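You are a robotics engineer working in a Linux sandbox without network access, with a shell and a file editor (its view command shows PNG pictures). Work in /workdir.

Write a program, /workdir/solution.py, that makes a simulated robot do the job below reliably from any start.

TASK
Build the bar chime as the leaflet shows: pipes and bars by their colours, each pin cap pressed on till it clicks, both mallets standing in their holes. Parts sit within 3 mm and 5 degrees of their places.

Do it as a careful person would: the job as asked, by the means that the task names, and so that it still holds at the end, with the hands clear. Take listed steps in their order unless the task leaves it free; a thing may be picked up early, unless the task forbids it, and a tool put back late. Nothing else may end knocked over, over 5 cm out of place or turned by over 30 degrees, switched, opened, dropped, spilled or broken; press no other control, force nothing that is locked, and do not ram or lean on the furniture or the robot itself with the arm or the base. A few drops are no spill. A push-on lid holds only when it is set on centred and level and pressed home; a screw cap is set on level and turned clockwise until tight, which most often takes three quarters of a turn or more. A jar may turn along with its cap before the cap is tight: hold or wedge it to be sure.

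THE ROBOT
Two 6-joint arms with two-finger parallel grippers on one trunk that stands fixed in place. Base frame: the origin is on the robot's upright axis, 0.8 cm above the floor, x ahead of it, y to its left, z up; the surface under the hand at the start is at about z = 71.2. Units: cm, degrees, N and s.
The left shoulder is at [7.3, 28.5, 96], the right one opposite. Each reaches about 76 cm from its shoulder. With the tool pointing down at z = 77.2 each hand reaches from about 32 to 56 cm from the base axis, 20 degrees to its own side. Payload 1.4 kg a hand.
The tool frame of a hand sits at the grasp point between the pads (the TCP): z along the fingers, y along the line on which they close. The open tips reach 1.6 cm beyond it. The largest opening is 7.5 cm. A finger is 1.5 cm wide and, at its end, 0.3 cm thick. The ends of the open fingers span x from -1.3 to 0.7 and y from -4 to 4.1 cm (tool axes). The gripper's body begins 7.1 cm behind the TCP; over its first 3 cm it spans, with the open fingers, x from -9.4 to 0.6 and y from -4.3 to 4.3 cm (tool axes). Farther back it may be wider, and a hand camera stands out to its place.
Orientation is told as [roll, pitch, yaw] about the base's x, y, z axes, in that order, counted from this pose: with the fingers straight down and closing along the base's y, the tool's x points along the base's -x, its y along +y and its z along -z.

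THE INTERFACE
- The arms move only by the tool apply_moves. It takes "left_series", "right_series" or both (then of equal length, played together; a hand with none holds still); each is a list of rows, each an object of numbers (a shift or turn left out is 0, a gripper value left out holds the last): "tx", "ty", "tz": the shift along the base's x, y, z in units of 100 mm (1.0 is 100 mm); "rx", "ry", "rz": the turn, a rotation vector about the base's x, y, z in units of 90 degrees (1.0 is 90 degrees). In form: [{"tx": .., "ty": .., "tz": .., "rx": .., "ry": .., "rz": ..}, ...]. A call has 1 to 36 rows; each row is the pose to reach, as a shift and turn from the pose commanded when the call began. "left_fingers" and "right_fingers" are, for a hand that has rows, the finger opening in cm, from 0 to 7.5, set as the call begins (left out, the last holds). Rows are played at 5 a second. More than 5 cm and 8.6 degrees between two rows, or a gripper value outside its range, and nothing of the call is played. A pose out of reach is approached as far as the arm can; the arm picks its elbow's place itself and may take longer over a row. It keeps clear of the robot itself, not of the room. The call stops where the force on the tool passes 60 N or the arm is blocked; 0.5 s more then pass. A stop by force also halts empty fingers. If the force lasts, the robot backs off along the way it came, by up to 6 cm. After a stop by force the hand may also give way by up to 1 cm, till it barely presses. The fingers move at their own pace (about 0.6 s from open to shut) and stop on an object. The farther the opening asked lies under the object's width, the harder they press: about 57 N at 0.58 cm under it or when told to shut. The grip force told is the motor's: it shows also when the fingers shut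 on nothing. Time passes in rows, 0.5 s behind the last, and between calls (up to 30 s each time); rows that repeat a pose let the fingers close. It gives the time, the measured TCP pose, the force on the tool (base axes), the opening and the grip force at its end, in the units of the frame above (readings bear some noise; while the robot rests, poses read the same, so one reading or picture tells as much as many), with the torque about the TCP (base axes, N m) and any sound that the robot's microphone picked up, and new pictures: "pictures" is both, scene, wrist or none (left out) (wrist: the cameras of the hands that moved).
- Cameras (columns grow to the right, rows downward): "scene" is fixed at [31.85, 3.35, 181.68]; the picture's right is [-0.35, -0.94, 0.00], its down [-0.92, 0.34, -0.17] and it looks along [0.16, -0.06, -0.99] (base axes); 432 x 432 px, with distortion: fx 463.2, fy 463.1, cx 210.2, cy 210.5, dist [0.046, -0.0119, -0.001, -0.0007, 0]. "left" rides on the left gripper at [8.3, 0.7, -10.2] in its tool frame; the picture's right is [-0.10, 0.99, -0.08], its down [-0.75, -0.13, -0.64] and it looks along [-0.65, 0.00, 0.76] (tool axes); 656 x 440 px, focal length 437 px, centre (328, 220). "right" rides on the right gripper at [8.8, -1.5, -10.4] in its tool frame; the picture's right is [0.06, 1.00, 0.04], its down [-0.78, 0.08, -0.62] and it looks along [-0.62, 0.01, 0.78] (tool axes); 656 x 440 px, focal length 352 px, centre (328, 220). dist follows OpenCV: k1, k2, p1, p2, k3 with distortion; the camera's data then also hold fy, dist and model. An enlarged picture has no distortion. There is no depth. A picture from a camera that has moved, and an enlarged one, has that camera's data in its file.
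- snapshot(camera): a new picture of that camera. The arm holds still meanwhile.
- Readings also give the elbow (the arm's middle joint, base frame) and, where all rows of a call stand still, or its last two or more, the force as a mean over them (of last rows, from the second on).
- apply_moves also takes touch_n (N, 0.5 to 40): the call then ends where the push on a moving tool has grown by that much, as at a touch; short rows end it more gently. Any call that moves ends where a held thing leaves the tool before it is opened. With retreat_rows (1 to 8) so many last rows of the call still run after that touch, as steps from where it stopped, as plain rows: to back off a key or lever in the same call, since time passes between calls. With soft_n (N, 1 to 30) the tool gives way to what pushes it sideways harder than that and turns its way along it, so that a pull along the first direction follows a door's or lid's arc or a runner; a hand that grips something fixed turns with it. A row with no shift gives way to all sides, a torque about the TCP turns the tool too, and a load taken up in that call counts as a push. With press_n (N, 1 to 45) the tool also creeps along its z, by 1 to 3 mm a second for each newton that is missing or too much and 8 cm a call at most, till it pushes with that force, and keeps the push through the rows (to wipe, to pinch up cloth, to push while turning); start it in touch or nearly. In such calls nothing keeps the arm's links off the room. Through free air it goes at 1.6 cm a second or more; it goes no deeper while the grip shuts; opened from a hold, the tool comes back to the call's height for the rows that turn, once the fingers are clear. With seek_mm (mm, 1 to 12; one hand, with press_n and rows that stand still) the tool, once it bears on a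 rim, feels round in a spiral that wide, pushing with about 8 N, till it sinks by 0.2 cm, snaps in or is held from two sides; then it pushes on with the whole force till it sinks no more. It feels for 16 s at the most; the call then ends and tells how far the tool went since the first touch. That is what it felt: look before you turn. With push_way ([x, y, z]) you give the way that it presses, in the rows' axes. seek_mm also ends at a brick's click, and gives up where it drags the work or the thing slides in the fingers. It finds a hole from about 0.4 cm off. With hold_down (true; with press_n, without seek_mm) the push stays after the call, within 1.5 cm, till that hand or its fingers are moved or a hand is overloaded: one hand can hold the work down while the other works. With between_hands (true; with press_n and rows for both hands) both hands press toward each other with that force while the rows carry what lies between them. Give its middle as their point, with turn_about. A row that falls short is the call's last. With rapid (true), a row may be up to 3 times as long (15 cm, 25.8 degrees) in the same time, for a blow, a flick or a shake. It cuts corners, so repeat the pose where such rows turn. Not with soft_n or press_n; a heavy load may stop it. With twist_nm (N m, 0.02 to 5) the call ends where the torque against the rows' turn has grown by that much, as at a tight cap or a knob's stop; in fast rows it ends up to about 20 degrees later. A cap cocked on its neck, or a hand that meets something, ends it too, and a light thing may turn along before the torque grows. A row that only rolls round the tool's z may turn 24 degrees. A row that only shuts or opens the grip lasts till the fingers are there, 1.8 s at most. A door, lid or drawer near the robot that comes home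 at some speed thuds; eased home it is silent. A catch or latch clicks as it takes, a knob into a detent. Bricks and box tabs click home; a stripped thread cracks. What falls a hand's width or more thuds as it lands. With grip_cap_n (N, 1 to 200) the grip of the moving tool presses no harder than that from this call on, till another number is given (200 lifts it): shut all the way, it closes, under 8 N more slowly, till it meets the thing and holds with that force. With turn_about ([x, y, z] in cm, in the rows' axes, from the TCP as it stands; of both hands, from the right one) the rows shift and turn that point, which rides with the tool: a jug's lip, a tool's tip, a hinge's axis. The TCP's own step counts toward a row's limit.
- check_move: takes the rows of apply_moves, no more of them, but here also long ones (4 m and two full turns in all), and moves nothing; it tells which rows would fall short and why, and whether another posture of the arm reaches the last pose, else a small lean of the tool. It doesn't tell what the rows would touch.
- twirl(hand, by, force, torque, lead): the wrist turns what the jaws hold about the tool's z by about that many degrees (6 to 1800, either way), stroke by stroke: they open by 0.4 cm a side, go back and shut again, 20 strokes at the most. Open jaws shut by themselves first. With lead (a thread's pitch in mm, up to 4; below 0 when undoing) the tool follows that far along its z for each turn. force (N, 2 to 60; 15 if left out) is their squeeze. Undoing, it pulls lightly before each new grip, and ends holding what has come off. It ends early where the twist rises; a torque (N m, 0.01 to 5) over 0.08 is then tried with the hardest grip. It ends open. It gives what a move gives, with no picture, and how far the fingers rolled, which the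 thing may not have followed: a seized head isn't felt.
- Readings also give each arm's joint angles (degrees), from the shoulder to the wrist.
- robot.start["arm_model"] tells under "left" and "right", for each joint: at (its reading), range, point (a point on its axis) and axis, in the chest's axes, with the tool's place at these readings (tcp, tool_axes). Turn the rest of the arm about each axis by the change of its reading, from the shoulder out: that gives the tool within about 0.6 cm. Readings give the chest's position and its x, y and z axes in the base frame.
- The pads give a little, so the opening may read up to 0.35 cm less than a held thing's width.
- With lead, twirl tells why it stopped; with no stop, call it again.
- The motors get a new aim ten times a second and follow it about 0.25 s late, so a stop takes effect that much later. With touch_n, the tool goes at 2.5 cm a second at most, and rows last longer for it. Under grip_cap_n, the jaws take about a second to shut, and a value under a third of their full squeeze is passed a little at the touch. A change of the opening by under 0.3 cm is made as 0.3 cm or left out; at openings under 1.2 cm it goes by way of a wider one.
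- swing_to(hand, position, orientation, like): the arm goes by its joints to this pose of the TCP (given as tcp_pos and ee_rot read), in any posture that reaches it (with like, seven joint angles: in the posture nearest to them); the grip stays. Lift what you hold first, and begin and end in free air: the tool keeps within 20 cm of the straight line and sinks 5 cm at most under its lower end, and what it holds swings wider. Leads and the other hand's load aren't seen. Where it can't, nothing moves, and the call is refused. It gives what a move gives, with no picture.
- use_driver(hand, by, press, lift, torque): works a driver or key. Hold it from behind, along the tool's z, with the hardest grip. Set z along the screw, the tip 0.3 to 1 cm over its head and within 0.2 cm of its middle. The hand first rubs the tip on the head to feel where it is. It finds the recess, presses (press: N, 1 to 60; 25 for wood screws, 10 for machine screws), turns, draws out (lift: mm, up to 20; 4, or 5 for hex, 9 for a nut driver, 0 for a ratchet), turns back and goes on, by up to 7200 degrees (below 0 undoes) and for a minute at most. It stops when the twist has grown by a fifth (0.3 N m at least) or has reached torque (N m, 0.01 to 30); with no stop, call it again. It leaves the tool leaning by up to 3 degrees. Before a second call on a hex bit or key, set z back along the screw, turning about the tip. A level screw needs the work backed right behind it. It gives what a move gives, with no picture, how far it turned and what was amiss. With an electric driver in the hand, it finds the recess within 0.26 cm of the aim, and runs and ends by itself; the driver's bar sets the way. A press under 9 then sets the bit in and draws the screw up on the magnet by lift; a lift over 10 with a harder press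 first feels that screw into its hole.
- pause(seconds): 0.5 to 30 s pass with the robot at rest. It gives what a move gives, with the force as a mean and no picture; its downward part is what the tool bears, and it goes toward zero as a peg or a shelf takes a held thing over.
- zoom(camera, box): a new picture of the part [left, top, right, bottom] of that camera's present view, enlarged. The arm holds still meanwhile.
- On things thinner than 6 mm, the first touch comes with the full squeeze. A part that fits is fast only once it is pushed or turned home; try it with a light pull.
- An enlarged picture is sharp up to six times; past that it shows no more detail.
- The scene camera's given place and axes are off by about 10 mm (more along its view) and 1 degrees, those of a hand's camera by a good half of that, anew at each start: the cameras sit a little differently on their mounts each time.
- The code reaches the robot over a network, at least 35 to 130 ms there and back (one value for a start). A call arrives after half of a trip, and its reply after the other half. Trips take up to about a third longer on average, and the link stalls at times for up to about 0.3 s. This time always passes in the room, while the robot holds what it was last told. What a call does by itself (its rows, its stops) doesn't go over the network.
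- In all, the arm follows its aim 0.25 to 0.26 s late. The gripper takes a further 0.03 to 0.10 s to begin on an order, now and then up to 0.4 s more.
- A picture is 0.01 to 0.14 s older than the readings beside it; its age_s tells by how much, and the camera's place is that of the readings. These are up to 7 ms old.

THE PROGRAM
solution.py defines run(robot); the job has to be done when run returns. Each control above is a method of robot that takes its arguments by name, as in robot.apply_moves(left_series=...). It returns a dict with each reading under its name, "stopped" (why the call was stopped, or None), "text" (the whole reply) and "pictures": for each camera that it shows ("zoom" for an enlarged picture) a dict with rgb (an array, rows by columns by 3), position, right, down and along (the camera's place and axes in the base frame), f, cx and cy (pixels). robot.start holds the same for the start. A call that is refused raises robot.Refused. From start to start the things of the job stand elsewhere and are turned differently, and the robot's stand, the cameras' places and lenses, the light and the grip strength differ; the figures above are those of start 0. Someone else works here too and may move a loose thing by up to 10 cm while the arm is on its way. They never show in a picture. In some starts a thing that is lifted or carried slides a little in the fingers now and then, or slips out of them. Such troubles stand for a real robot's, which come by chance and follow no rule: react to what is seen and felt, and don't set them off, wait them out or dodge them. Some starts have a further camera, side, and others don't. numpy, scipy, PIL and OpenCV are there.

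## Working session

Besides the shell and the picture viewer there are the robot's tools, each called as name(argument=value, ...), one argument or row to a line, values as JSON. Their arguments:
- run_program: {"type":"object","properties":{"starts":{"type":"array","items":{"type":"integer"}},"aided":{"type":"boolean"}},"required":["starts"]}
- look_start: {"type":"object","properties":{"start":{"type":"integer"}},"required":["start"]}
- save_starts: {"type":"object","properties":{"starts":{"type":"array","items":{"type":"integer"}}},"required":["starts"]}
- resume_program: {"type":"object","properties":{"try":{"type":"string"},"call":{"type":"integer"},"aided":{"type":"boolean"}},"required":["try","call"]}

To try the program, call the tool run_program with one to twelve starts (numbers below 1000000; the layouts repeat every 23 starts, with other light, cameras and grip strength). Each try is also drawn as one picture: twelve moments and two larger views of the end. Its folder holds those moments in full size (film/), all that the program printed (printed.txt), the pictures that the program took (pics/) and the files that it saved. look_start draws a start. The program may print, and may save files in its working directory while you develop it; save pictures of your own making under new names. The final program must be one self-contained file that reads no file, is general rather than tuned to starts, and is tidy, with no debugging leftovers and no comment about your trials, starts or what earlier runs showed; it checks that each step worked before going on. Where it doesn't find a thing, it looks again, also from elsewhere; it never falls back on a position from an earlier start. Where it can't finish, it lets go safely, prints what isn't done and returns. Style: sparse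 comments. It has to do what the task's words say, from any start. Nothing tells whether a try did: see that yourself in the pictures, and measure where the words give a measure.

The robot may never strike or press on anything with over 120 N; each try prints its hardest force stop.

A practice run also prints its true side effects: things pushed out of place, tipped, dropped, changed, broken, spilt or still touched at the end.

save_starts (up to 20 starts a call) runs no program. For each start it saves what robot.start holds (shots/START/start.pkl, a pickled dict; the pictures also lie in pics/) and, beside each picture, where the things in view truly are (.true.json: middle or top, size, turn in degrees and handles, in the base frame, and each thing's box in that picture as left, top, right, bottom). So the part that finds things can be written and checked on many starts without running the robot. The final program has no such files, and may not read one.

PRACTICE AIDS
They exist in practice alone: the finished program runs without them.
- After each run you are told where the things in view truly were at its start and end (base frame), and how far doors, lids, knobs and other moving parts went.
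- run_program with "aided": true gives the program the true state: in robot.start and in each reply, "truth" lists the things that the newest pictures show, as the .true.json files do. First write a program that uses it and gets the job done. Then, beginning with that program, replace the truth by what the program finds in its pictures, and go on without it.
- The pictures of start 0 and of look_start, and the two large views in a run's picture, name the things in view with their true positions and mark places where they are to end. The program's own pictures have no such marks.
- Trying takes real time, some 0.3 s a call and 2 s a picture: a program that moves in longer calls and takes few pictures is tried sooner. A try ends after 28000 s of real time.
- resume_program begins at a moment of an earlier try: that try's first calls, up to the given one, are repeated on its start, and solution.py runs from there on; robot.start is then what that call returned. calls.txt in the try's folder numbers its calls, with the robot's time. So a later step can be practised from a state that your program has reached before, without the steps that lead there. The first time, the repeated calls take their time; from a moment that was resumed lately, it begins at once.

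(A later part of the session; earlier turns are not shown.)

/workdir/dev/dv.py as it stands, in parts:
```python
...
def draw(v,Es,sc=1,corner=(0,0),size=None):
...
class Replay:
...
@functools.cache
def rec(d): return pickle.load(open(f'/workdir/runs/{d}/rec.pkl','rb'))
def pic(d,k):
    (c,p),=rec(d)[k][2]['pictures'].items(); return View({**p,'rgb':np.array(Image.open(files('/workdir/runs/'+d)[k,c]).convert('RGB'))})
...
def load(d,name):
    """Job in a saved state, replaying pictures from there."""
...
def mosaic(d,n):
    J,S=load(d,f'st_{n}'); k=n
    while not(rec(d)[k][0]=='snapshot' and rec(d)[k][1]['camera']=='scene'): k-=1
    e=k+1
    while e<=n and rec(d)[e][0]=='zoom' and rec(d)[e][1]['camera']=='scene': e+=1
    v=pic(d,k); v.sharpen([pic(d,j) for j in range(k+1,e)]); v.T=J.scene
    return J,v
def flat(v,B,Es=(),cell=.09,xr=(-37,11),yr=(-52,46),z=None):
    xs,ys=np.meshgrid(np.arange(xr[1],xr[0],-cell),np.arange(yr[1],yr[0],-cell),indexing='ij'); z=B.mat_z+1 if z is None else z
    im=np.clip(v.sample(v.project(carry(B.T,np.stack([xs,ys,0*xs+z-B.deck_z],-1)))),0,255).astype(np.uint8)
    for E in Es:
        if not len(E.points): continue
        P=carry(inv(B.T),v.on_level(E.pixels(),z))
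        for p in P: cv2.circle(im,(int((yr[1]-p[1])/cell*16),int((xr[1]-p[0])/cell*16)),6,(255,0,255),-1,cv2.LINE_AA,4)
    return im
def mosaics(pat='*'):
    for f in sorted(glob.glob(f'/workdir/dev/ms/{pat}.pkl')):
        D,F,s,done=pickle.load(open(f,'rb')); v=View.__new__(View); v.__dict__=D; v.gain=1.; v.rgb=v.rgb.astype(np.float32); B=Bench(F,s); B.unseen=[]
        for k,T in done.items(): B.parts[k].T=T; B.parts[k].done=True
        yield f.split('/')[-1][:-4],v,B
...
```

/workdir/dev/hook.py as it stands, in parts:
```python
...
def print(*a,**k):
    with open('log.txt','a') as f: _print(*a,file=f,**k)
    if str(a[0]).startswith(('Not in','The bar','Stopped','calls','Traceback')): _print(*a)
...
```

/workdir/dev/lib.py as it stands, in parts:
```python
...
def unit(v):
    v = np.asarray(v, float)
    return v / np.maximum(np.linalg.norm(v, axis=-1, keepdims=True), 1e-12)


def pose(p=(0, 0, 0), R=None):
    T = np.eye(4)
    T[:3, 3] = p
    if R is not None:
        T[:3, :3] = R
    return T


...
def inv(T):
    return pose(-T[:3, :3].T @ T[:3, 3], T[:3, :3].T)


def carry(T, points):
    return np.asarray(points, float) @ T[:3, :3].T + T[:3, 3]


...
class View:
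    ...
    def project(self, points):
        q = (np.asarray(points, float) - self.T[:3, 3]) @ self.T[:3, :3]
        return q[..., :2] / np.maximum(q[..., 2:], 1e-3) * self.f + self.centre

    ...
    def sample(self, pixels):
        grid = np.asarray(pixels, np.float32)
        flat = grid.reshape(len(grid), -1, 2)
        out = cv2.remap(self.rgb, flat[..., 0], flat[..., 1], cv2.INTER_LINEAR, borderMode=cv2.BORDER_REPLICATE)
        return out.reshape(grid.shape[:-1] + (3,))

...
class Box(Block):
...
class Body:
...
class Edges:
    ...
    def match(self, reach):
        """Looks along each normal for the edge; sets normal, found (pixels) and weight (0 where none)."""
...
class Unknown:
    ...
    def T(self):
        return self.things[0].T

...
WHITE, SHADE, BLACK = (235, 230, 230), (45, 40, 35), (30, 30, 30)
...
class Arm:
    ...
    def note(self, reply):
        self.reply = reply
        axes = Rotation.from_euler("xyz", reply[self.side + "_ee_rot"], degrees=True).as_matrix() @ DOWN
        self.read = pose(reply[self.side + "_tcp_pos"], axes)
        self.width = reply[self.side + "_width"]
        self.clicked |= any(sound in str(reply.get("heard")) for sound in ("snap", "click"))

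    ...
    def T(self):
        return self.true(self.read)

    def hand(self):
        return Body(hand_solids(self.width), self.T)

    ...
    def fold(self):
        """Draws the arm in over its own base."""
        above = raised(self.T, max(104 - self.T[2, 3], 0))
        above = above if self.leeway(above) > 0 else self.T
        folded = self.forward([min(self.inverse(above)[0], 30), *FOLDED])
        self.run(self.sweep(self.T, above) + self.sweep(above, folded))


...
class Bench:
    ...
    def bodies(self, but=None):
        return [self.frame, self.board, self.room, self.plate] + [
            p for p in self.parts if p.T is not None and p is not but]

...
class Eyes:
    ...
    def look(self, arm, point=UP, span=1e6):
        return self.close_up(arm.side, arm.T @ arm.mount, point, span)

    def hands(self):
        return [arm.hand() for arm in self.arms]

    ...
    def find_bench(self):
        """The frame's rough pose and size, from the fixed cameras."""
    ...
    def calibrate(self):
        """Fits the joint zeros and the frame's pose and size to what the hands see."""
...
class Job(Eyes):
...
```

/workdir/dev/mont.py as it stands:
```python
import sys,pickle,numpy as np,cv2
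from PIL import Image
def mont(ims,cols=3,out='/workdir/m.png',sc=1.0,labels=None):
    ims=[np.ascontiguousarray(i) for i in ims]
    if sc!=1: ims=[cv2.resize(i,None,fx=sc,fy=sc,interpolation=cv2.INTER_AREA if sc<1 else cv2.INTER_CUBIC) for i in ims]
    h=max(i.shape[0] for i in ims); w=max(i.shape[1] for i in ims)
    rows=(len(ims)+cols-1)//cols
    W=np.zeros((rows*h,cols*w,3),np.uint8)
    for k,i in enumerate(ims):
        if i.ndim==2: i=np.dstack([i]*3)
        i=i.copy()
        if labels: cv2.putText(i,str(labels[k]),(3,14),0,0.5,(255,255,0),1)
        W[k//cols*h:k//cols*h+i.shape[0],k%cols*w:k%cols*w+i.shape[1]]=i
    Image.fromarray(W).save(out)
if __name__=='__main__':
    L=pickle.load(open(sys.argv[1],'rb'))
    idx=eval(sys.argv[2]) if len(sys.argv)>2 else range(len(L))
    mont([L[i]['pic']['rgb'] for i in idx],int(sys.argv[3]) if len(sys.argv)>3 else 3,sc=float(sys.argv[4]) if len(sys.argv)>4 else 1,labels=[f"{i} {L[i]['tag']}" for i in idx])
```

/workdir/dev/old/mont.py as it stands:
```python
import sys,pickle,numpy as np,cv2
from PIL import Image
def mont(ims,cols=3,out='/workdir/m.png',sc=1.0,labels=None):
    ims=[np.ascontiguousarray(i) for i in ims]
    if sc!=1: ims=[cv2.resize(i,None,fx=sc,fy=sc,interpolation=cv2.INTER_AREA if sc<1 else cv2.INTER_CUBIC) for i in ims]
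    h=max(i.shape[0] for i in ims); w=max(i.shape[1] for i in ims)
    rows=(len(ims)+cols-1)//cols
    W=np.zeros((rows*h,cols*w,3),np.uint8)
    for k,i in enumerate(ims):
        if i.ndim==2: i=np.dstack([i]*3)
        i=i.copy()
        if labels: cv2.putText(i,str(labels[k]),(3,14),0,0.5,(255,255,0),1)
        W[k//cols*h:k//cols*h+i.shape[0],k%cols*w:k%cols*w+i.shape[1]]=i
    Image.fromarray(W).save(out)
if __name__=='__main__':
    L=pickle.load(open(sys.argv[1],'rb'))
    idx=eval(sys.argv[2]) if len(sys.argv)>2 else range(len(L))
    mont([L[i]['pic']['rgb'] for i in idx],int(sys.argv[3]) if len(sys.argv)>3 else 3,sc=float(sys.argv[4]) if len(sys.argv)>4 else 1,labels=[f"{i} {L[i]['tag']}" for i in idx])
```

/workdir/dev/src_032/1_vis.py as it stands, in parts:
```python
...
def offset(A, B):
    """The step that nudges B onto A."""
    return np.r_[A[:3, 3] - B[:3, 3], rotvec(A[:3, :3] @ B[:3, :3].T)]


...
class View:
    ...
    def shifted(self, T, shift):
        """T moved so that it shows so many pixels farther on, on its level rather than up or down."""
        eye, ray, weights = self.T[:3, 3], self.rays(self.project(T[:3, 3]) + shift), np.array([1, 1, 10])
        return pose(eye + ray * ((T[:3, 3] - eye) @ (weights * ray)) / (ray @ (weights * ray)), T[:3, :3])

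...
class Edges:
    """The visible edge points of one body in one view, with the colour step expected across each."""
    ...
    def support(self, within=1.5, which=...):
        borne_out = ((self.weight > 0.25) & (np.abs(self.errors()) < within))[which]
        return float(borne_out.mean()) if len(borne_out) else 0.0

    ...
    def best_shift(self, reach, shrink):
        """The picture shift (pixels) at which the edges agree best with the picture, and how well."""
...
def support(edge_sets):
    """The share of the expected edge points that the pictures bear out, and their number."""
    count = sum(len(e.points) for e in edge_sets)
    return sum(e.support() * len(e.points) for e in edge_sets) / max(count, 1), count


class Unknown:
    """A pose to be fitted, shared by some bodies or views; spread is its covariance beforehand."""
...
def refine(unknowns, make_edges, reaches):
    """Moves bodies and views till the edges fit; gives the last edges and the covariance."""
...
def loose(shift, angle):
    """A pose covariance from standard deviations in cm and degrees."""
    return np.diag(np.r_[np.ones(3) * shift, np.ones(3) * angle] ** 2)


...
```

View /workdir/m.png

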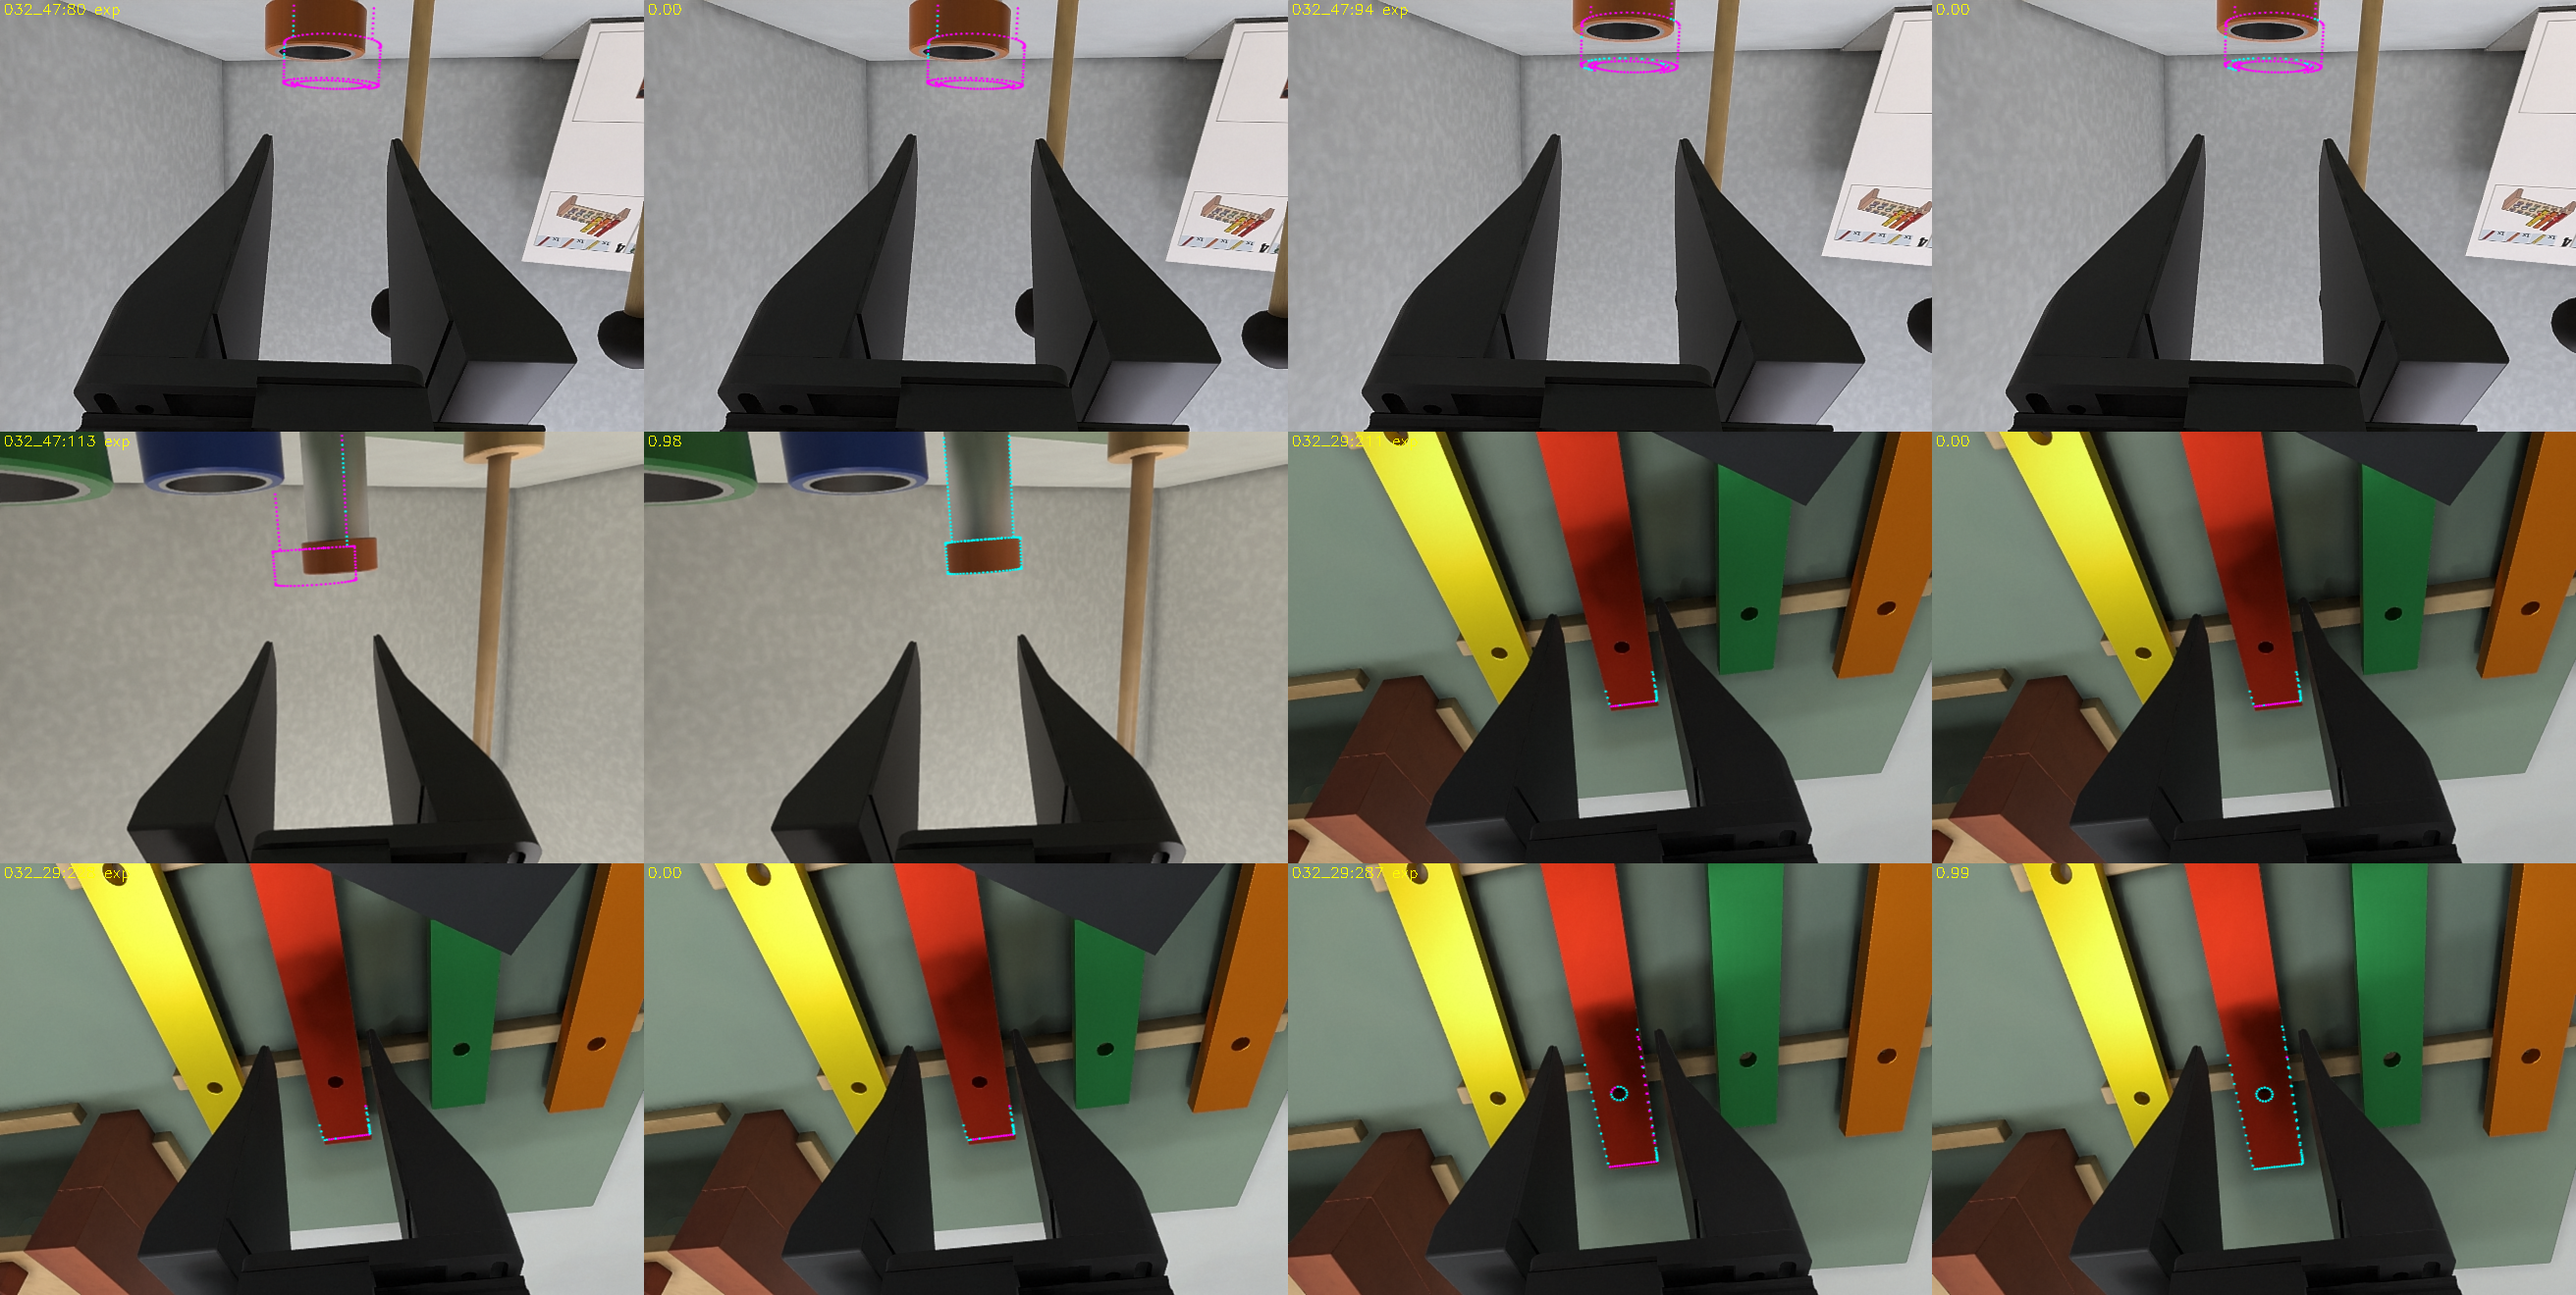

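```bash
cd /workdir/dev && cat > y3.py <<'EOF'
import re,glob,numpy as np
for d in sorted(glob.glob('/workdir/runs/02[58]_start*')+glob.glob('/workdir/runs/03[2-9]_start*')):
    out={'left':[],'right':[]}; cur=None
    for l in open(d+'/log.txt'):
        m=re.match(r'\d+ (.*) (left|right) \(',l)
        if m: cur=m.groups()
        m=re.match(r'   moved \[(.*?)\]',l)
        if m and 'mallet' not in cur[0]: out[cur[1]].append(np.array(m.group(1).split(),float))
    print(d.split('/')[-1],*[f"{k} n={len(v)} absmax {np.abs(v).max(0).round(1)} mean {np.mean(v,0).round(1)}" for k,v in out.items() if v])
EOF
python y3.py; cat > y4.py <<'EOF'
from dv import *
import scipy.optimize as so
for d in sys.argv[1:]:
    R=Replay('/workdir/runs/'+d.replace('_','_start')); J=Job(R); S=[]
    o=J.sight_frame
    def sf(a):
        r=o(a); S.extend(r); return r
    J.sight_frame=sf
    def ls(f,x0,**k):
        r=so.least_squares(f,x0,**k); ls.r=r; return r
    lib.least_squares=ls
    for a in J.arms: a.fold()
    J.find_bench(); rough=J.bench; J.calibrate(); r=ls.r
    print(d,'x',r.x); C=np.linalg.inv(r.jac.T@r.jac); print('sd',np.sqrt(np.diag(C)))
    for (a,q,seen),e in zip(S,r.fun[13:].reshape(-1,6)): print(a.side,q.round(),'dist %.0f'%np.linalg.norm(seen[:3,3]),e*[.1,.1,.1,.2,.2,.2])
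    pickle.dump(([(J.arms.index(a),q,s) for a,q,s in S],rough.T,rough.s,[a.mount for a in J.arms]),open(f'cal_{d}.pkl','wb'))
EOF
python y4.py 032_47
```

```text
025_start10 left n=15 absmax [0.5 0.4 0.3] mean [ 0.  -0.   0.2] right n=4 absmax [0.2 0.3 0.2] mean [-0.1  0.1  0.2]
025_start11 left n=31 absmax [0.3 0.3 0.3] mean [-0.1 -0.1  0.1] right n=9 absmax [0.7 0.5 0.3] mean [-0.4 -0.1 -0.1]
025_start24 left n=9 absmax [0.2 0.3 0.2] mean [-0.1 -0.1  0.2] right n=9 absmax [0.4 0.5 0.3] mean [-0.2  0.1 -0. ]
025_start26 left n=17 absmax [0.4 0.4 0.6] mean [-0.1 -0.1  0.3] right n=1 absmax [0.2 0.1 0.1] mean [-0.2  0.1  0.1]
025_start6 left n=18 absmax [1.2 1.4 0.6] mean [0.2 0.1 0.1] right n=1 absmax [0.1 0.4 0. ] mean [-0.1 -0.4 -0. ]
025_start8 left n=8 absmax [0.2 0.3 0.4] mean [-0.  -0.1  0.2] right n=10 absmax [0.1 1.  0.2] mean [-0.   0.1 -0. ]
028_start23 left n=8 absmax [0.2 0.2 0.4] mean [ 0.  -0.   0.2] right n=11 absmax [0.2 0.3 0.2] mean [ 0. -0.  0.]
028_start25 left n=9 absmax [0.4 0.2 0.3] mean [-0.1 -0.   0.2] right n=10 absmax [0.2 0.2 0.1] mean [0. 0. 0.]
028_start27 left n=10 absmax [0.3 0.3 0.4] mean [-0.1  0.   0.3] right n=8 absmax [0.3 0.4 0.3] mean [-0.1 -0.1  0.1]
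028_start28 left n=10 absmax [0.8 0.9 0.2] mean [0. 0. 0.] right n=9 absmax [0.3 0.4 0.2] mean [-0. -0.  0.]
028_start30 left n=17 absmax [0.2 0.4 0.5] mean [-0.  -0.1  0.3] right n=1 absmax [0.3 0.1 0.3] mean [-0.3  0.1  0.3]
028_start32 left n=15 absmax [0.2 0.3 0.4] mean [-0.  -0.1  0.2] right n=3 absmax [0.3 0.4 0.1] mean [-0.1  0.   0. ]
032_start29 left n=17 absmax [0.4 0.4 0.5] mean [-0.1 -0.2  0.1] right n=1 absmax [0.  0.2 0.1] mean [ 0.  -0.2 -0.1]
032_start31 left n=11 absmax [0.4 0.2 0.4] mean [ 0.  -0.1  0.2] right n=8 absmax [0.2 0.5 0.2] mean [-0.   0.1 -0. ]
032_start33 left n=13 absmax [0.3 0.2 0.5] mean [-0.1 -0.1  0.3] right n=4 absmax [0.2 0.6 0.2] mean [-0.1  0.2  0.1]
032_start34 left n=13 absmax [0.3 0.4 0.2] mean [ 0.  -0.1  0. ] right n=7 absmax [0.2 0.2 0.4] mean [-0.2 -0.1 -0.2]
032_start47 left n=7 absmax [0.2 0.3 0.3] mean [-0.  -0.1 -0. ]
032_start49 left n=17 absmax [0.3 0.3 0.5] mean [-0.  -0.1  0.3] right n=1 absmax [0.1 0.1 0. ] mean [-0.1  0.1 -0. ]
032_47 x [ 2.12  3.03 -0.24  0.76  0.01  0.02 -0.89  0.44  0.42  1.09 -1.66 -0.59  0.05  0.18  0.77 -1.53  1.91]
sd [0.09 0.12 0.19 0.14 0.   0.16 0.19 0.42 0.44 0.06 0.14 0.11 0.23 0.44 0.41 0.09 0.13]
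left [18. 10. 90. 63. 92.  6.] dist 35 [-0.05 -0.06 -0.04 -0.17  0.24 -0.07]
left [ 47. -23. 144.  32. 126.  51.] dist 41 [-0.03  0.02  0.06 -0.31  0.05  0.02]
left [ 70.  14. 102.  78. 131. 111.] dist 51 [ 0.13 -0.05 -0.02 -0.36  0.38 -0.32]
left [ 16.  25.  83.  77. 105. 113.] dist 29 [-0.01  0.15  0.01  0.09  0.31  0.07]
left [  6. -23. 147.  14.  78. -13.] dist 32 [-0.13 -0.03  0.    0.03 -0.05  0.27]
left [-51. -16. 139.  55.  47. -86.] dist 44 [ 0.11  0.12 -0.06  0.49 -0.07  0.13]
left [ -11.   21.   89.   74.   75. -107.] dist 30 [-0.02 -0.07  0.04  0.03  0.34 -0.27]
right [ 28.   0. 120.  20.  69. -24.] dist 52 [-0.16 -0.05 -0.16 -0.05 -0.06 -0.03]
right [ 49.  30.  75.  44.  84. -10.] dist 41 [-0.    0.06 -0.02  0.31  0.12  0.13]
right [ 58.  52.  46.  52. 100.  19.] dist 33 [ 0.02  0.01 -0.04  0.04  0.17  0.09]
right [ 66.  34.  82.  35. 123.  45.] dist 37 [ 0.02 -0.01  0.11 -0.12  0.22 -0.05]
right [ 70.  51.  50.  59. 130.  63.] dist 35 [-0.03  0.04  0.06 -0.14  0.31  0.09]
right [ 71.   5. 116.  21. 114.  28.] dist 50 [ 0.13  0.06  0.31  0.11  0.21 -0.16]
right [ 19.  41.  60.  65.  49. -72.] dist 48 [ 0.01 -0.19 -0.17  0.44 -0.    0.03]
```

```bash
cd /workdir/dev && sed -n '/^class Edges/,$p' ../src/1_vis.py; cat > y5.py <<'EOF'
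from dv import *
ims=[]
for n in (82,96):
    d='032_start47'
    J,S=load(d,f'lo_{n}'); B=J.bench; arm=J.arms[S['arm']]; part=B.parts[S['part']]; T0=part.T
    v=J.look(arm, part.T[:3, 3], 4 + 2.5 * np.linalg.norm(part.high - part.low))
    print(rec(d)[n][2]['text'][:900], v.f, arm.mount[:3,3], offset(arm.read,arm.aim))
    ims.append(draw(v,[Edges(v,b,B.bodies()+J.hands(),3) for b in [part,*B.mallets,B.board,arm.hand()]]))
    E=Edges(v,part,J.hands(),spacing=3,limit=100); sh,sc=E.best_shift(60,2); part.T=v.shifted(part.T,sh)
    Es,_=refine([Unknown([part],loose(1,4))],lambda:[Edges(v,part,J.hands(),3)],(8,5,3,2))
    print(support(Es),offset(part.T,T0)); ims.append(draw(v,Es))
mont(ims,2)
EOF
python y5.py
```

```text
class Edges:
    """The visible edge points of one body in one view, with the colour step expected across each."""

    def __init__(self, view, body, others, spacing=5.0, limit=900):
        self.view, self.body = view, body
        eye = carry(inv(body.T), view.T[:3, 3])
        points, tangents, owner = [], [], []
        for solid in body.solids:
            if solid.drawn:
                p, t = map(np.vstack, zip(*solid.outline(eye, spacing * np.linalg.norm(solid.middle - eye) / view.f)))
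                front = solid.faces(eye, p)
                points.append(p[front])
                tangents.append(t[front])
                owner.append(np.full(front.sum(), id(solid)))
        self.points, self.tangents, self.owner = np.vstack(points), np.vstack(tangents), np.concatenate(owner)
        self.keep(view.inside(self.pixels()))
        pixels, normals = self.pixels(), self.normals()
        bodies = [body] + [b for b in others if b is not body]
        n = len(pixels)
        depth, owner, colour = cast(view, np.vstack([pixels - 1.6 * normals, pixels + 1.6 * normals]), bodies)
        depth, owner, colour = depth.reshape(2, n), owner.reshape(2, n), colour.reshape(2, n, 3)
        distance = np.linalg.norm(self.points - eye, axis=1)
        slack = 0.05 + 7 * distance / view.f
        step = np.log(colour[1] + DIM) - np.log(colour[0] + DIM)
        own = owner == self.owner
        size = np.linalg.norm(step, axis=1)
        grey = (owner[0] != owner[1]) & (size < 1.5) & (abs(chroma(colour)) < 0.12).all(0)
        chosen = np.flatnonzero(own.any(0) & (own | (depth > distance - slack)).all(0) & (grey | (size > 0.1)))
        chosen = chosen[np.linspace(0, len(chosen) - 1, min(limit, len(chosen))).astype(int)]
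        self.keep(chosen)
        self.step, self.grey = unit(step[chosen]), grey[chosen]

    def keep(self, which):
        self.points, self.tangents, self.owner = self.points[which], self.tangents[which], self.owner[which]

    def pixels(self):
        return self.view.project(carry(self.body.T, self.points))

    def normals(self):
        ahead = self.view.project(carry(self.body.T, self.points + 0.01 * self.tangents)) - self.pixels()
        return unit(ahead[:, ::-1] * [1, -1])

    def match(self, reach):
        """Looks along each normal for the edge; sets normal, found (pixels) and weight (0 where none)."""
        pixels, self.normal = self.pixels(), self.normals()
        self.found, self.weight = pixels, np.zeros(len(pixels))
        if not len(pixels):
            return
        k = np.arange(-int(reach) - 3, int(reach) + 4)
        grid = pixels[:, None] + k[:, None] * self.normal[:, None]
        side = (self.normal[:, ::-1] * [1, -1])[:, None]
        profile = sum(self.view.sample(grid + s * side) for s in (-2, -1, 0, 1, 2)) / 5
        slope = (profile[:, 3:-1] - profile[:, 1:-3]) + 0.5 * (profile[:, 4:] - profile[:, :-4])
        step = np.log(profile[:, 4:] + DIM) - np.log(profile[:, :-4] + DIM)
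        size, contrast = np.linalg.norm(slope, axis=2), np.linalg.norm(step, axis=2) * self.view.gain
        agree = np.einsum("nkc,nc->nk", unit(step), self.step)
        agree[self.grey] = np.maximum(agree[self.grey], 0.6)  # grey on grey may be lighter or darker
        score = (contrast / (contrast + 0.15) * np.clip((agree + 0.1) / 0.8, 0, 1) * (contrast > 0.07))[:, 1:-1]
        a, b, c = size[:, :-2], size[:, 1:-1], size[:, 2:]
        score = score * ((b >= a) & (b > c))
        best = (score * np.exp(-0.7 * (k[3:-3] / reach) ** 2)).argmax(1)
        row = np.arange(len(best))
        a, b, c = a[row, best], b[row, best], c[row, best]
        shift = k[3:-3][best] + np.clip(0.5 * (c - a) / np.maximum(2 * b - a - c, 1e-6), -0.5, 0.5)
        self.found, self.weight = pixels + shift[:, None] * self.normal, score[row, best]

    def errors(self):
        return np.sum((self.pixels() - self.found) * self.normal, axis=1)

    def support(self, within=1.5, which=...):
        borne_out = ((self.weight > 0.25) & (np.abs(self.errors()) < within))[which]
        return float(borne_out.mean()) if len(borne_out) else 0.0

    def gradients(self):
        """The points in the base frame, and how each one's error changes as it moves."""
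        points, view = carry(self.body.T, self.points), self.view
        q = (points - view.T[:3, 3]) @ view.T[:3, :3]
        g = np.c_[self.normal, -np.sum(self.normal * q[:, :2], axis=1) / q[:, 2]] * view.f / q[:, 2:]
        return points, g @ view.T[:3, :3].T

    def expected_slopes(self):
        normals = self.normals()
        return np.c_[normals[:, :1] * self.step, normals[:, 1:] * self.step].astype(np.float32)

    def agreement(self, poses, shrink):
        """How well the edges agree with the picture for each of these poses of the body."""
        pixels = self.view.project(self.points @ poses[:, :3, :3].swapaxes(1, 2) + poses[:, None, :3, 3])
        cells = self.view.size // shrink
        x, y = np.moveaxis(((pixels + 0.5) // shrink).clip(0, cells - 1).astype(int), -1, 0)
        along = np.einsum("pnc,nc->pn", self.view.slope(np.zeros(2), cells, shrink)[y, x], self.expected_slopes())
        return np.sum(np.maximum(along, 0) ** 2, axis=1)

    def best_shift(self, reach, shrink):
        """The picture shift (pixels) at which the edges agree best with the picture, and how well."""
        n = int(np.ceil(reach / shrink))
        pixels = self.pixels()
        shown = self.view.inside(pixels, 0)
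        if not shown.any():
            return np.zeros(2), 0.0
        corner = np.floor(pixels[shown].min(0)) - (n + 2) * shrink
        cells = ((pixels[shown] - corner + 0.5) // shrink).astype(int)
        slope = self.view.slope(corner, cells.max(0) + n + 3, shrink)
        score = np.zeros((2 * n + 1, 2 * n + 1), np.float32)
        for (x, y), w in zip(cells, self.expected_slopes()[shown]):
            score += np.maximum(slope[y - n:y + n + 1, x - n:x + n + 1] @ w, 0) ** 2
        y, x = np.unravel_index(score.argmax(), score.shape) if score.any() else (n, n)
        return shrink * np.array([x - n, y - n], float), float(score.max()) / len(pixels)

    def best_run(self, field, reach):
        """The picture shift at which the most edge runs with the field's grain, and how much of it (cm)."""
        pixels, n = self.pixels(), int(reach)
        lengths = 7.5 / np.exp(-cdist(pixels, pixels) ** 2 / 18).sum(1) / self.view.scale(self.body.T[:3, 3])
        field, score = np.pad(field, n), np.zeros((2 * n + 1, 2 * n + 1))
        for (x, y), way, length in zip(pixels.round().astype(int), (self.normals() @ [1, -1j]) ** 2, lengths):
            score += length * ((field[y:y + 2 * n + 1, x:x + 2 * n + 1] * way).real - 0.1)
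        y, x = np.unravel_index(score.argmax(), score.shape)
        return np.array([x - n, y - n], float), score.max()


def support(edge_sets):
    """The share of the expected edge points that the pictures bear out, and their number."""
    count = sum(len(e.points) for e in edge_sets)
    return sum(e.support() * len(e.points) for e in edge_sets) / max(count, 1), count


class Unknown:
    """A pose to be fitted, shared by some bodies or views; spread is its covariance beforehand."""

    def __init__(self, things, spread):
        self.things, self.prior, self.firmness = things, things[0].T, np.linalg.inv(spread)
        if getattr(things[0], "is_round", False):  # its spin doesn't show, so it is held
            self.firmness[3:, 3:] += 100 * np.outer(self.prior[:3, 2], self.prior[:3, 2])

    @property
    def T(self):
        return self.things[0].T

    def put(self, T):
        for thing in self.things:
            thing.T = T

    def effect(self, edges, points, slopes):
        sign = (edges.body in self.things) - (edges.view in self.things)
        return sign * np.c_[slopes, np.radians(np.cross(points - self.T[:3, 3], slopes))]


def refine(unknowns, make_edges, reaches):
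    """Moves bodies and views till the edges fit; gives the last edges and the covariance."""
    firmness = block_diag(*[u.firmness for u in unknowns])
    for reach in reaches:
        edge_sets = make_edges()
        for edges in edge_sets:
            edges.match(reach)
        for _ in range(3):
            H, g = firmness, firmness @ np.concatenate([offset(u.T, u.prior) for u in unknowns])
            for edges in edge_sets:
                points, slopes = edges.gradients()
                J, e = np.hstack([u.effect(edges, points, slopes) for u in unknowns]), edges.errors()
                w = edges.weight / (1 + (e / (0.4 + reach / 4)) ** 2) / (0.5 + reach / 4) ** 2
                H, g = H + J.T @ (J * w[:, None]), g + J.T @ (w * e)
            for u, step in zip(unknowns, np.linalg.solve(H, -g).reshape(-1, 6)):
                u.put(nudged(u.T, step))
    return edge_sets, np.linalg.inv(H)


def loose(shift, angle):
    """A pose covariance from standard deviations in cm and degrees."""
    return np.diag(np.r_[np.ones(3) * shift, np.ones(3) * angle] ** 2)


def aim_roughly(view, body, others, reach, turns=(0,), zooms=(0,)):
    """Turns the view's camera so that the body falls about where the picture shows it."""
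    edges, start = Edges(view, body, others, limit=300), view.T
    if len(edges.points) < 20:
        return
    distance = np.linalg.norm(carry(body.T, edges.points).mean(0) - start[:3, 3])
    tries = []
    for angle in turns:
        for zoom in zooms:
            view.T = nudged(start, np.r_[start[:3, 2] * zoom * distance, start[:3, 2] * angle])
            shift, score = edges.best_shift(reach, 3)
            middle = edges.pixels().mean(0)
            tries.append((score, nudged(view.T, np.r_[0, 0, 0, swing(view.rays(middle + shift), view.rays(middle))])))
    view.T = max(tries, key=lambda t: t[0])[1]
time_s: 141.6
left_tcp_pos: [43.73, 34.69, 85.5]
left_ee_rot: [-2.7, -33.2, 17.6]
left_force: [0.7, -0.9, -0.7]
left_mean force: [0.59, -0.18, -0.9]
left_torque: [-0.01, 0.01, 0.03]
left_width: 3.92
left_grasp_force: 0.1
left_joint angles: [-6.7, 11.9, 0.0, 125.2, 9.8, 93.2, 9.1]
left_elbow: [13.4, 30.91, 121.79]
right_tcp_pos: [72.12, -2.48, 83.82]
right_ee_rot: [-6.5, -62.4, 36.0]
right_force: [-0.2, -0.5, 0.2]
right_mean force: [-1.23, -0.64, 0.04]
right_torque: [0.0, -0.02, 0.04]
right_width: 3.81
right_grasp_force: 0.1
right_joint angles: [21.5, 74.9, 0.0, 38.2, 4.6, 83.6, -6.7]
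right_elbow: [31.59, -19.91, 102.9]
right joints allow a turn about the tool's z of: [120.0, -110.0]
chest position: [0.01, -0.01, 96.0]
chest axes: [[1.0, 0.0, 0.0], [0.0, 1.0, 0.0], [0.0, 0.0, 1.0]] 428.1 [  7.49  -0.34 -10.2 ] [-0.08  0.07 -0.08 -0.18 -0.01  0.13]
(0.9186046511627907, 172) [-0.12 -0.65 -0.81 -0.83  0.67 -0.  ]
time_s: 166.9
left_tcp_pos: [19.69, 45.68, 105.14]
left_ee_rot: [-1.7, -25.5, 51.6]
left_force: [0.4, 0.0, 0.3]
left_mean force: [0.24, -0.06, -0.88]
left_torque: [0.05, -0.04, 0.06]
left_width: 3.92
left_grasp_force: 0.1
left_joint angles: [-50.0, -25.1, 0.0, 108.4, 71.2, 89.0, 1.5]
left_elbow: [0.11, 22.92, 119.9]
right_tcp_pos: [72.3, -2.7, 84.37]
right_ee_rot: [-6.0, -62.7, 35.0]
right_force: [-2.9, -1.1, 0.5]
right_mean force: [-3.57, -1.57, 0.59]
right_torque: [0.03, -0.04, -0.04]
right_width: 3.81
right_grasp_force: 0.1
right_joint angles: [21.3, 74.6, 0.0, 37.6, 5.1, 83.9, -6.2]
right_elbow: [31.6, -20.01, 103.0]
right joints allow a turn about the tool's z of: [120.0, -110.0]
chest position: [0.01, -0.01, 96.0]
chest axes: [[1.0, 0.0, 0.0], [0.0, 1.0, 0.0], [0.0, 0.0, 1.0]] 428.1 [  7.49  -0.34 -10.2 ] [ 0.11 -0.14  0.44  0.17 -0.12 -0.43]
(0.8562874251497006, 167) [-0.21 -0.37 -0.91 -0.79  0.48 -0.  ]
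```

View /workdir/m.png

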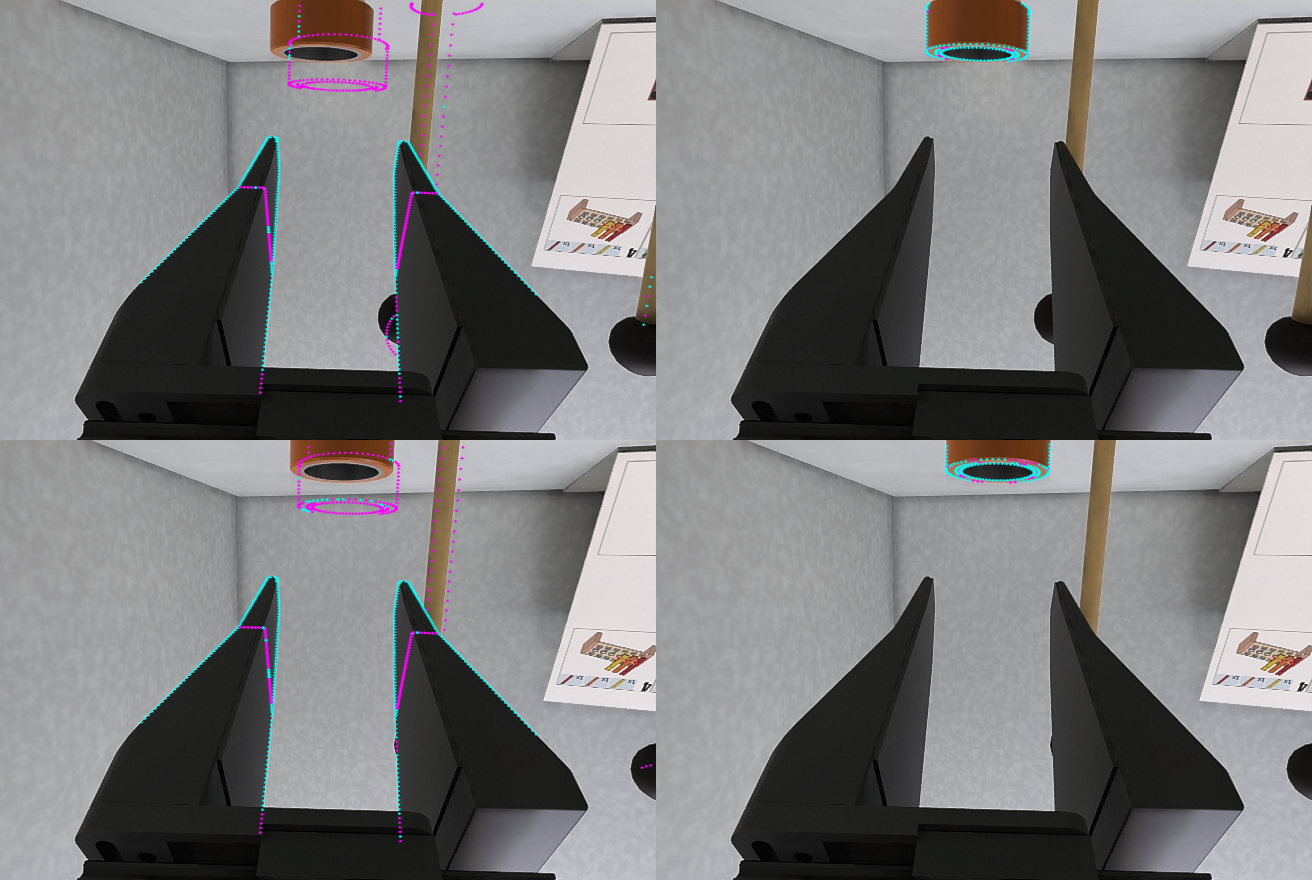

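```bash
cd /workdir/dev && cat > y6.py <<'EOF'
from dv import *
d='032_start47'
J,v=mosaic(d,239); B=J.bench
rays=[(v.T[:3,3],unit(carry(B.T,(-8.87,43.3,B.mat_z+1-B.deck_z))-v.T[:3,3]))]
a=J.arms[0]; a.note(rec(d)[285][2]); w=pic(d,286); w.T=a.T@a.mount; rays.append((w.T[:3,3],unit(w.rays(np.array([471.,122])))))
J2,S=load('032_start29','lo_213'); a=J2.arms[0]; u=J2.look(a); rays.append((u.T[:3,3],unit(u.rays(np.array([527.6,74])))))
for o,r in rays: print(o,[o+r*(z-o[2])/r[2] for z in (79,81,83)])
A=sum(np.eye(3)-np.outer(r,r) for o,r in rays); b=sum((np.eye(3)-np.outer(r,r))@o for o,r in rays); print(np.linalg.solve(A,b))
P=Body([Box(0,0,30,82,79,81,BLACK)],pose())
mont([flat(v,B,[Edges(v,P,[],3)],cell=.1,xr=(-45,8),yr=(-15,52)),draw(w,[Edges(w,P,[],3)]),draw(u,[Edges(u,P,[],3)])],3)
EOF
python y6.py
```

```text
[ 29.2  -24.31 184.82] [array([14.75, 47.91, 79.  ]), array([15.02, 46.54, 81.  ]), array([15.3 , 45.18, 83.  ])]
[ 12.52  37.31 105.16] [array([16.42, 45.94, 79.  ]), array([16.12, 45.28, 81.  ]), array([15.83, 44.62, 83.  ])]
[12.55 40.48 90.69] [array([14.68, 47.78, 79.  ]), array([14.31, 46.53, 81.  ]), array([13.95, 45.29, 83.  ])]
[15.02 44.98 83.09]
```

View /workdir/m.png

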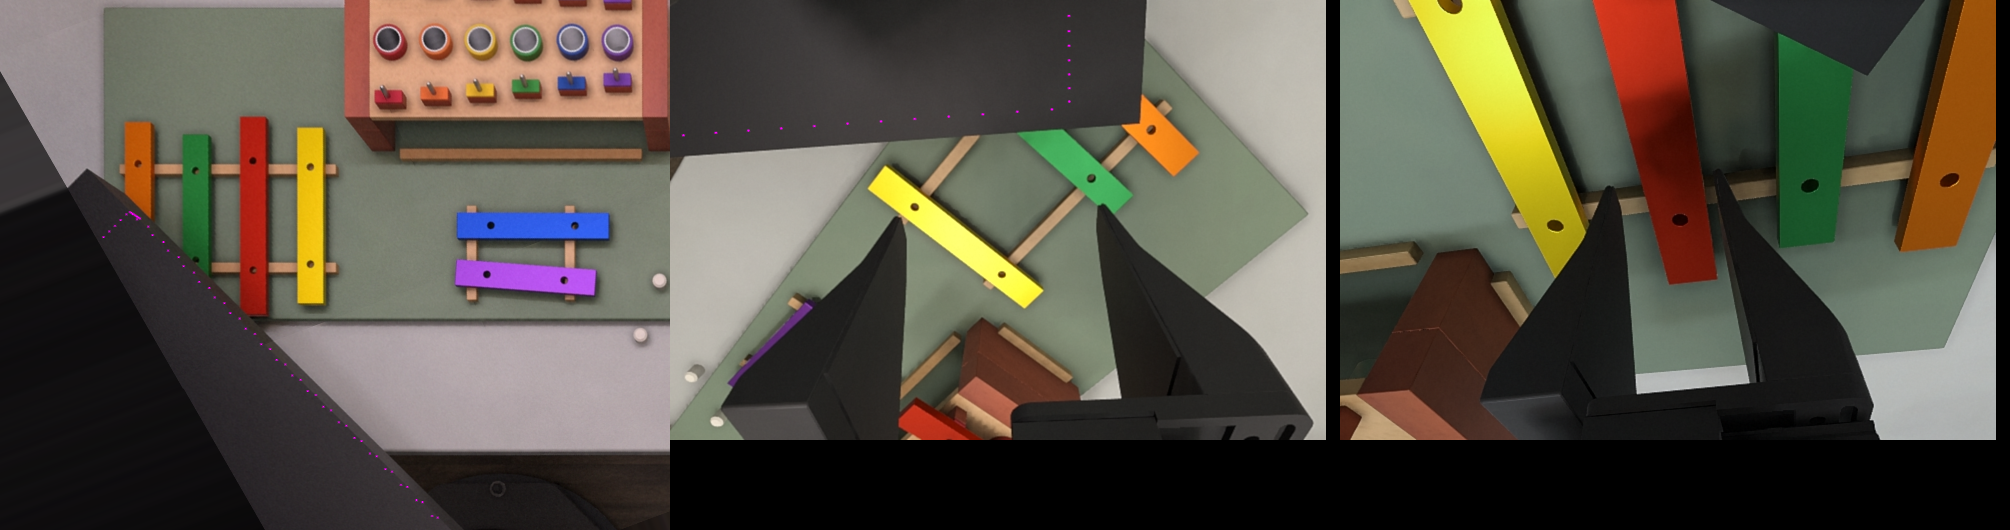

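```bash
cd /workdir/dev && python mk.py 032 >/dev/null 2>&1; ls ms | tr '\n' ' '; cat > y7.py <<'EOF'
from dv import *
P=Body([Box(0,0,30.6,90,77,83,BLACK)],pose()); ims=[];lab=[];seen=set()
for tag,v,B in mosaics():
    if tag.split('_')[1] in seen or tag[:3] not in('028','032'): continue
    seen.add(tag.split('_')[1])
    xs,ys=np.meshgrid(np.arange(25,0,-.1),np.arange(55,-55,-.1),indexing='ij')
    im=np.clip(255*(v.sample(v.project(np.stack([xs,ys,0*xs+83],-1)))/255)**.6,0,255).astype(np.uint8)
    im[100,::4]=(255,0,255); im[::4,100]=im[::4,1000]=(255,0,255); ims.append(im); lab.append(tag+str(v.T[:3,3].round()))
mont(ims,2,labels=lab)
EOF
python y7.py
```

```text
007_00_000.pkl 007_01_000.pkl 007_02_000.pkl 007_03_000.pkl 007_04_000.pkl 007_05_000.pkl 007_06_000.pkl 007_07_000.pkl 007_08_000.pkl 007_09_000.pkl 007_10_000.pkl 007_11_000.pkl 020_00_057.pkl 020_00_137.pkl 020_09_063.pkl 020_09_404.pkl 020_09_484.pkl 020_09_541.pkl 023_01_062.pkl 023_01_390.pkl 023_02_062.pkl 023_02_190.pkl 023_02_397.pkl 023_02_497.pkl 023_02_553.pkl 023_03_062.pkl 023_03_192.pkl 023_03_272.pkl 023_04_062.pkl 023_04_111.pkl 023_08_058.pkl 023_08_365.pkl 023_10_063.pkl 023_10_204.pkl 023_10_411.pkl 025_06_058.pkl 025_06_202.pkl 025_06_376.pkl 025_06_554.pkl 025_08_058.pkl 025_08_178.pkl 025_08_244.pkl 025_08_387.pkl 025_08_612.pkl 025_08_712.pkl 025_10_063.pkl 025_10_148.pkl 025_10_212.pkl 025_10_249.pkl 025_10_397.pkl 025_10_439.pkl 025_10_484.pkl 025_10_570.pkl 025_10_675.pkl 025_11_060.pkl 025_11_1219.pkl 025_11_1923.pkl 025_11_2165.pkl 025_11_2252.pkl 025_11_232.pkl 025_11_397.pkl 025_24_057.pkl 025_24_140.pkl 025_24_245.pkl 025_24_285.pkl 025_24_429.pkl 025_24_586.pkl 025_26_058.pkl 025_26_246.pkl 025_26_390.pkl 025_26_494.pkl 025_26_608.pkl 025_26_705.pkl 028_23_062.pkl 028_23_1004.pkl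 028_23_360.pkl 028_23_508.pkl 028_23_705.pkl 028_25_061.pkl 028_25_237.pkl 028_25_384.pkl 028_25_593.pkl 028_27_057.pkl 028_27_090.pkl 028_27_205.pkl 028_27_352.pkl 028_27_497.pkl 028_27_647.pkl 028_28_058.pkl 028_28_139.pkl 028_28_152.pkl 028_28_265.pkl 028_28_409.pkl 028_28_583.pkl 028_28_721.pkl 028_30_063.pkl 028_30_214.pkl 028_30_362.pkl 028_30_602.pkl 028_30_688.pkl 028_32_060.pkl 028_32_206.pkl 028_32_262.pkl 028_32_364.pkl 028_32_519.pkl 028_32_590.pkl 032_29_063.pkl 032_29_211.pkl 032_29_441.pkl 032_29_645.pkl 032_31_058.pkl 032_31_206.pkl 032_31_350.pkl 032_31_547.pkl 032_33_063.pkl 032_33_216.pkl 032_33_284.pkl 032_33_396.pkl 032_33_544.pkl 032_33_589.pkl 032_34_057.pkl 032_34_202.pkl 032_34_376.pkl 032_34_585.pkl 032_47_058.pkl 032_47_094.pkl 032_47_239.pkl 032_49_062.pkl 032_49_211.pkl 032_49_359.pkl 032_49_505.pkl 
```

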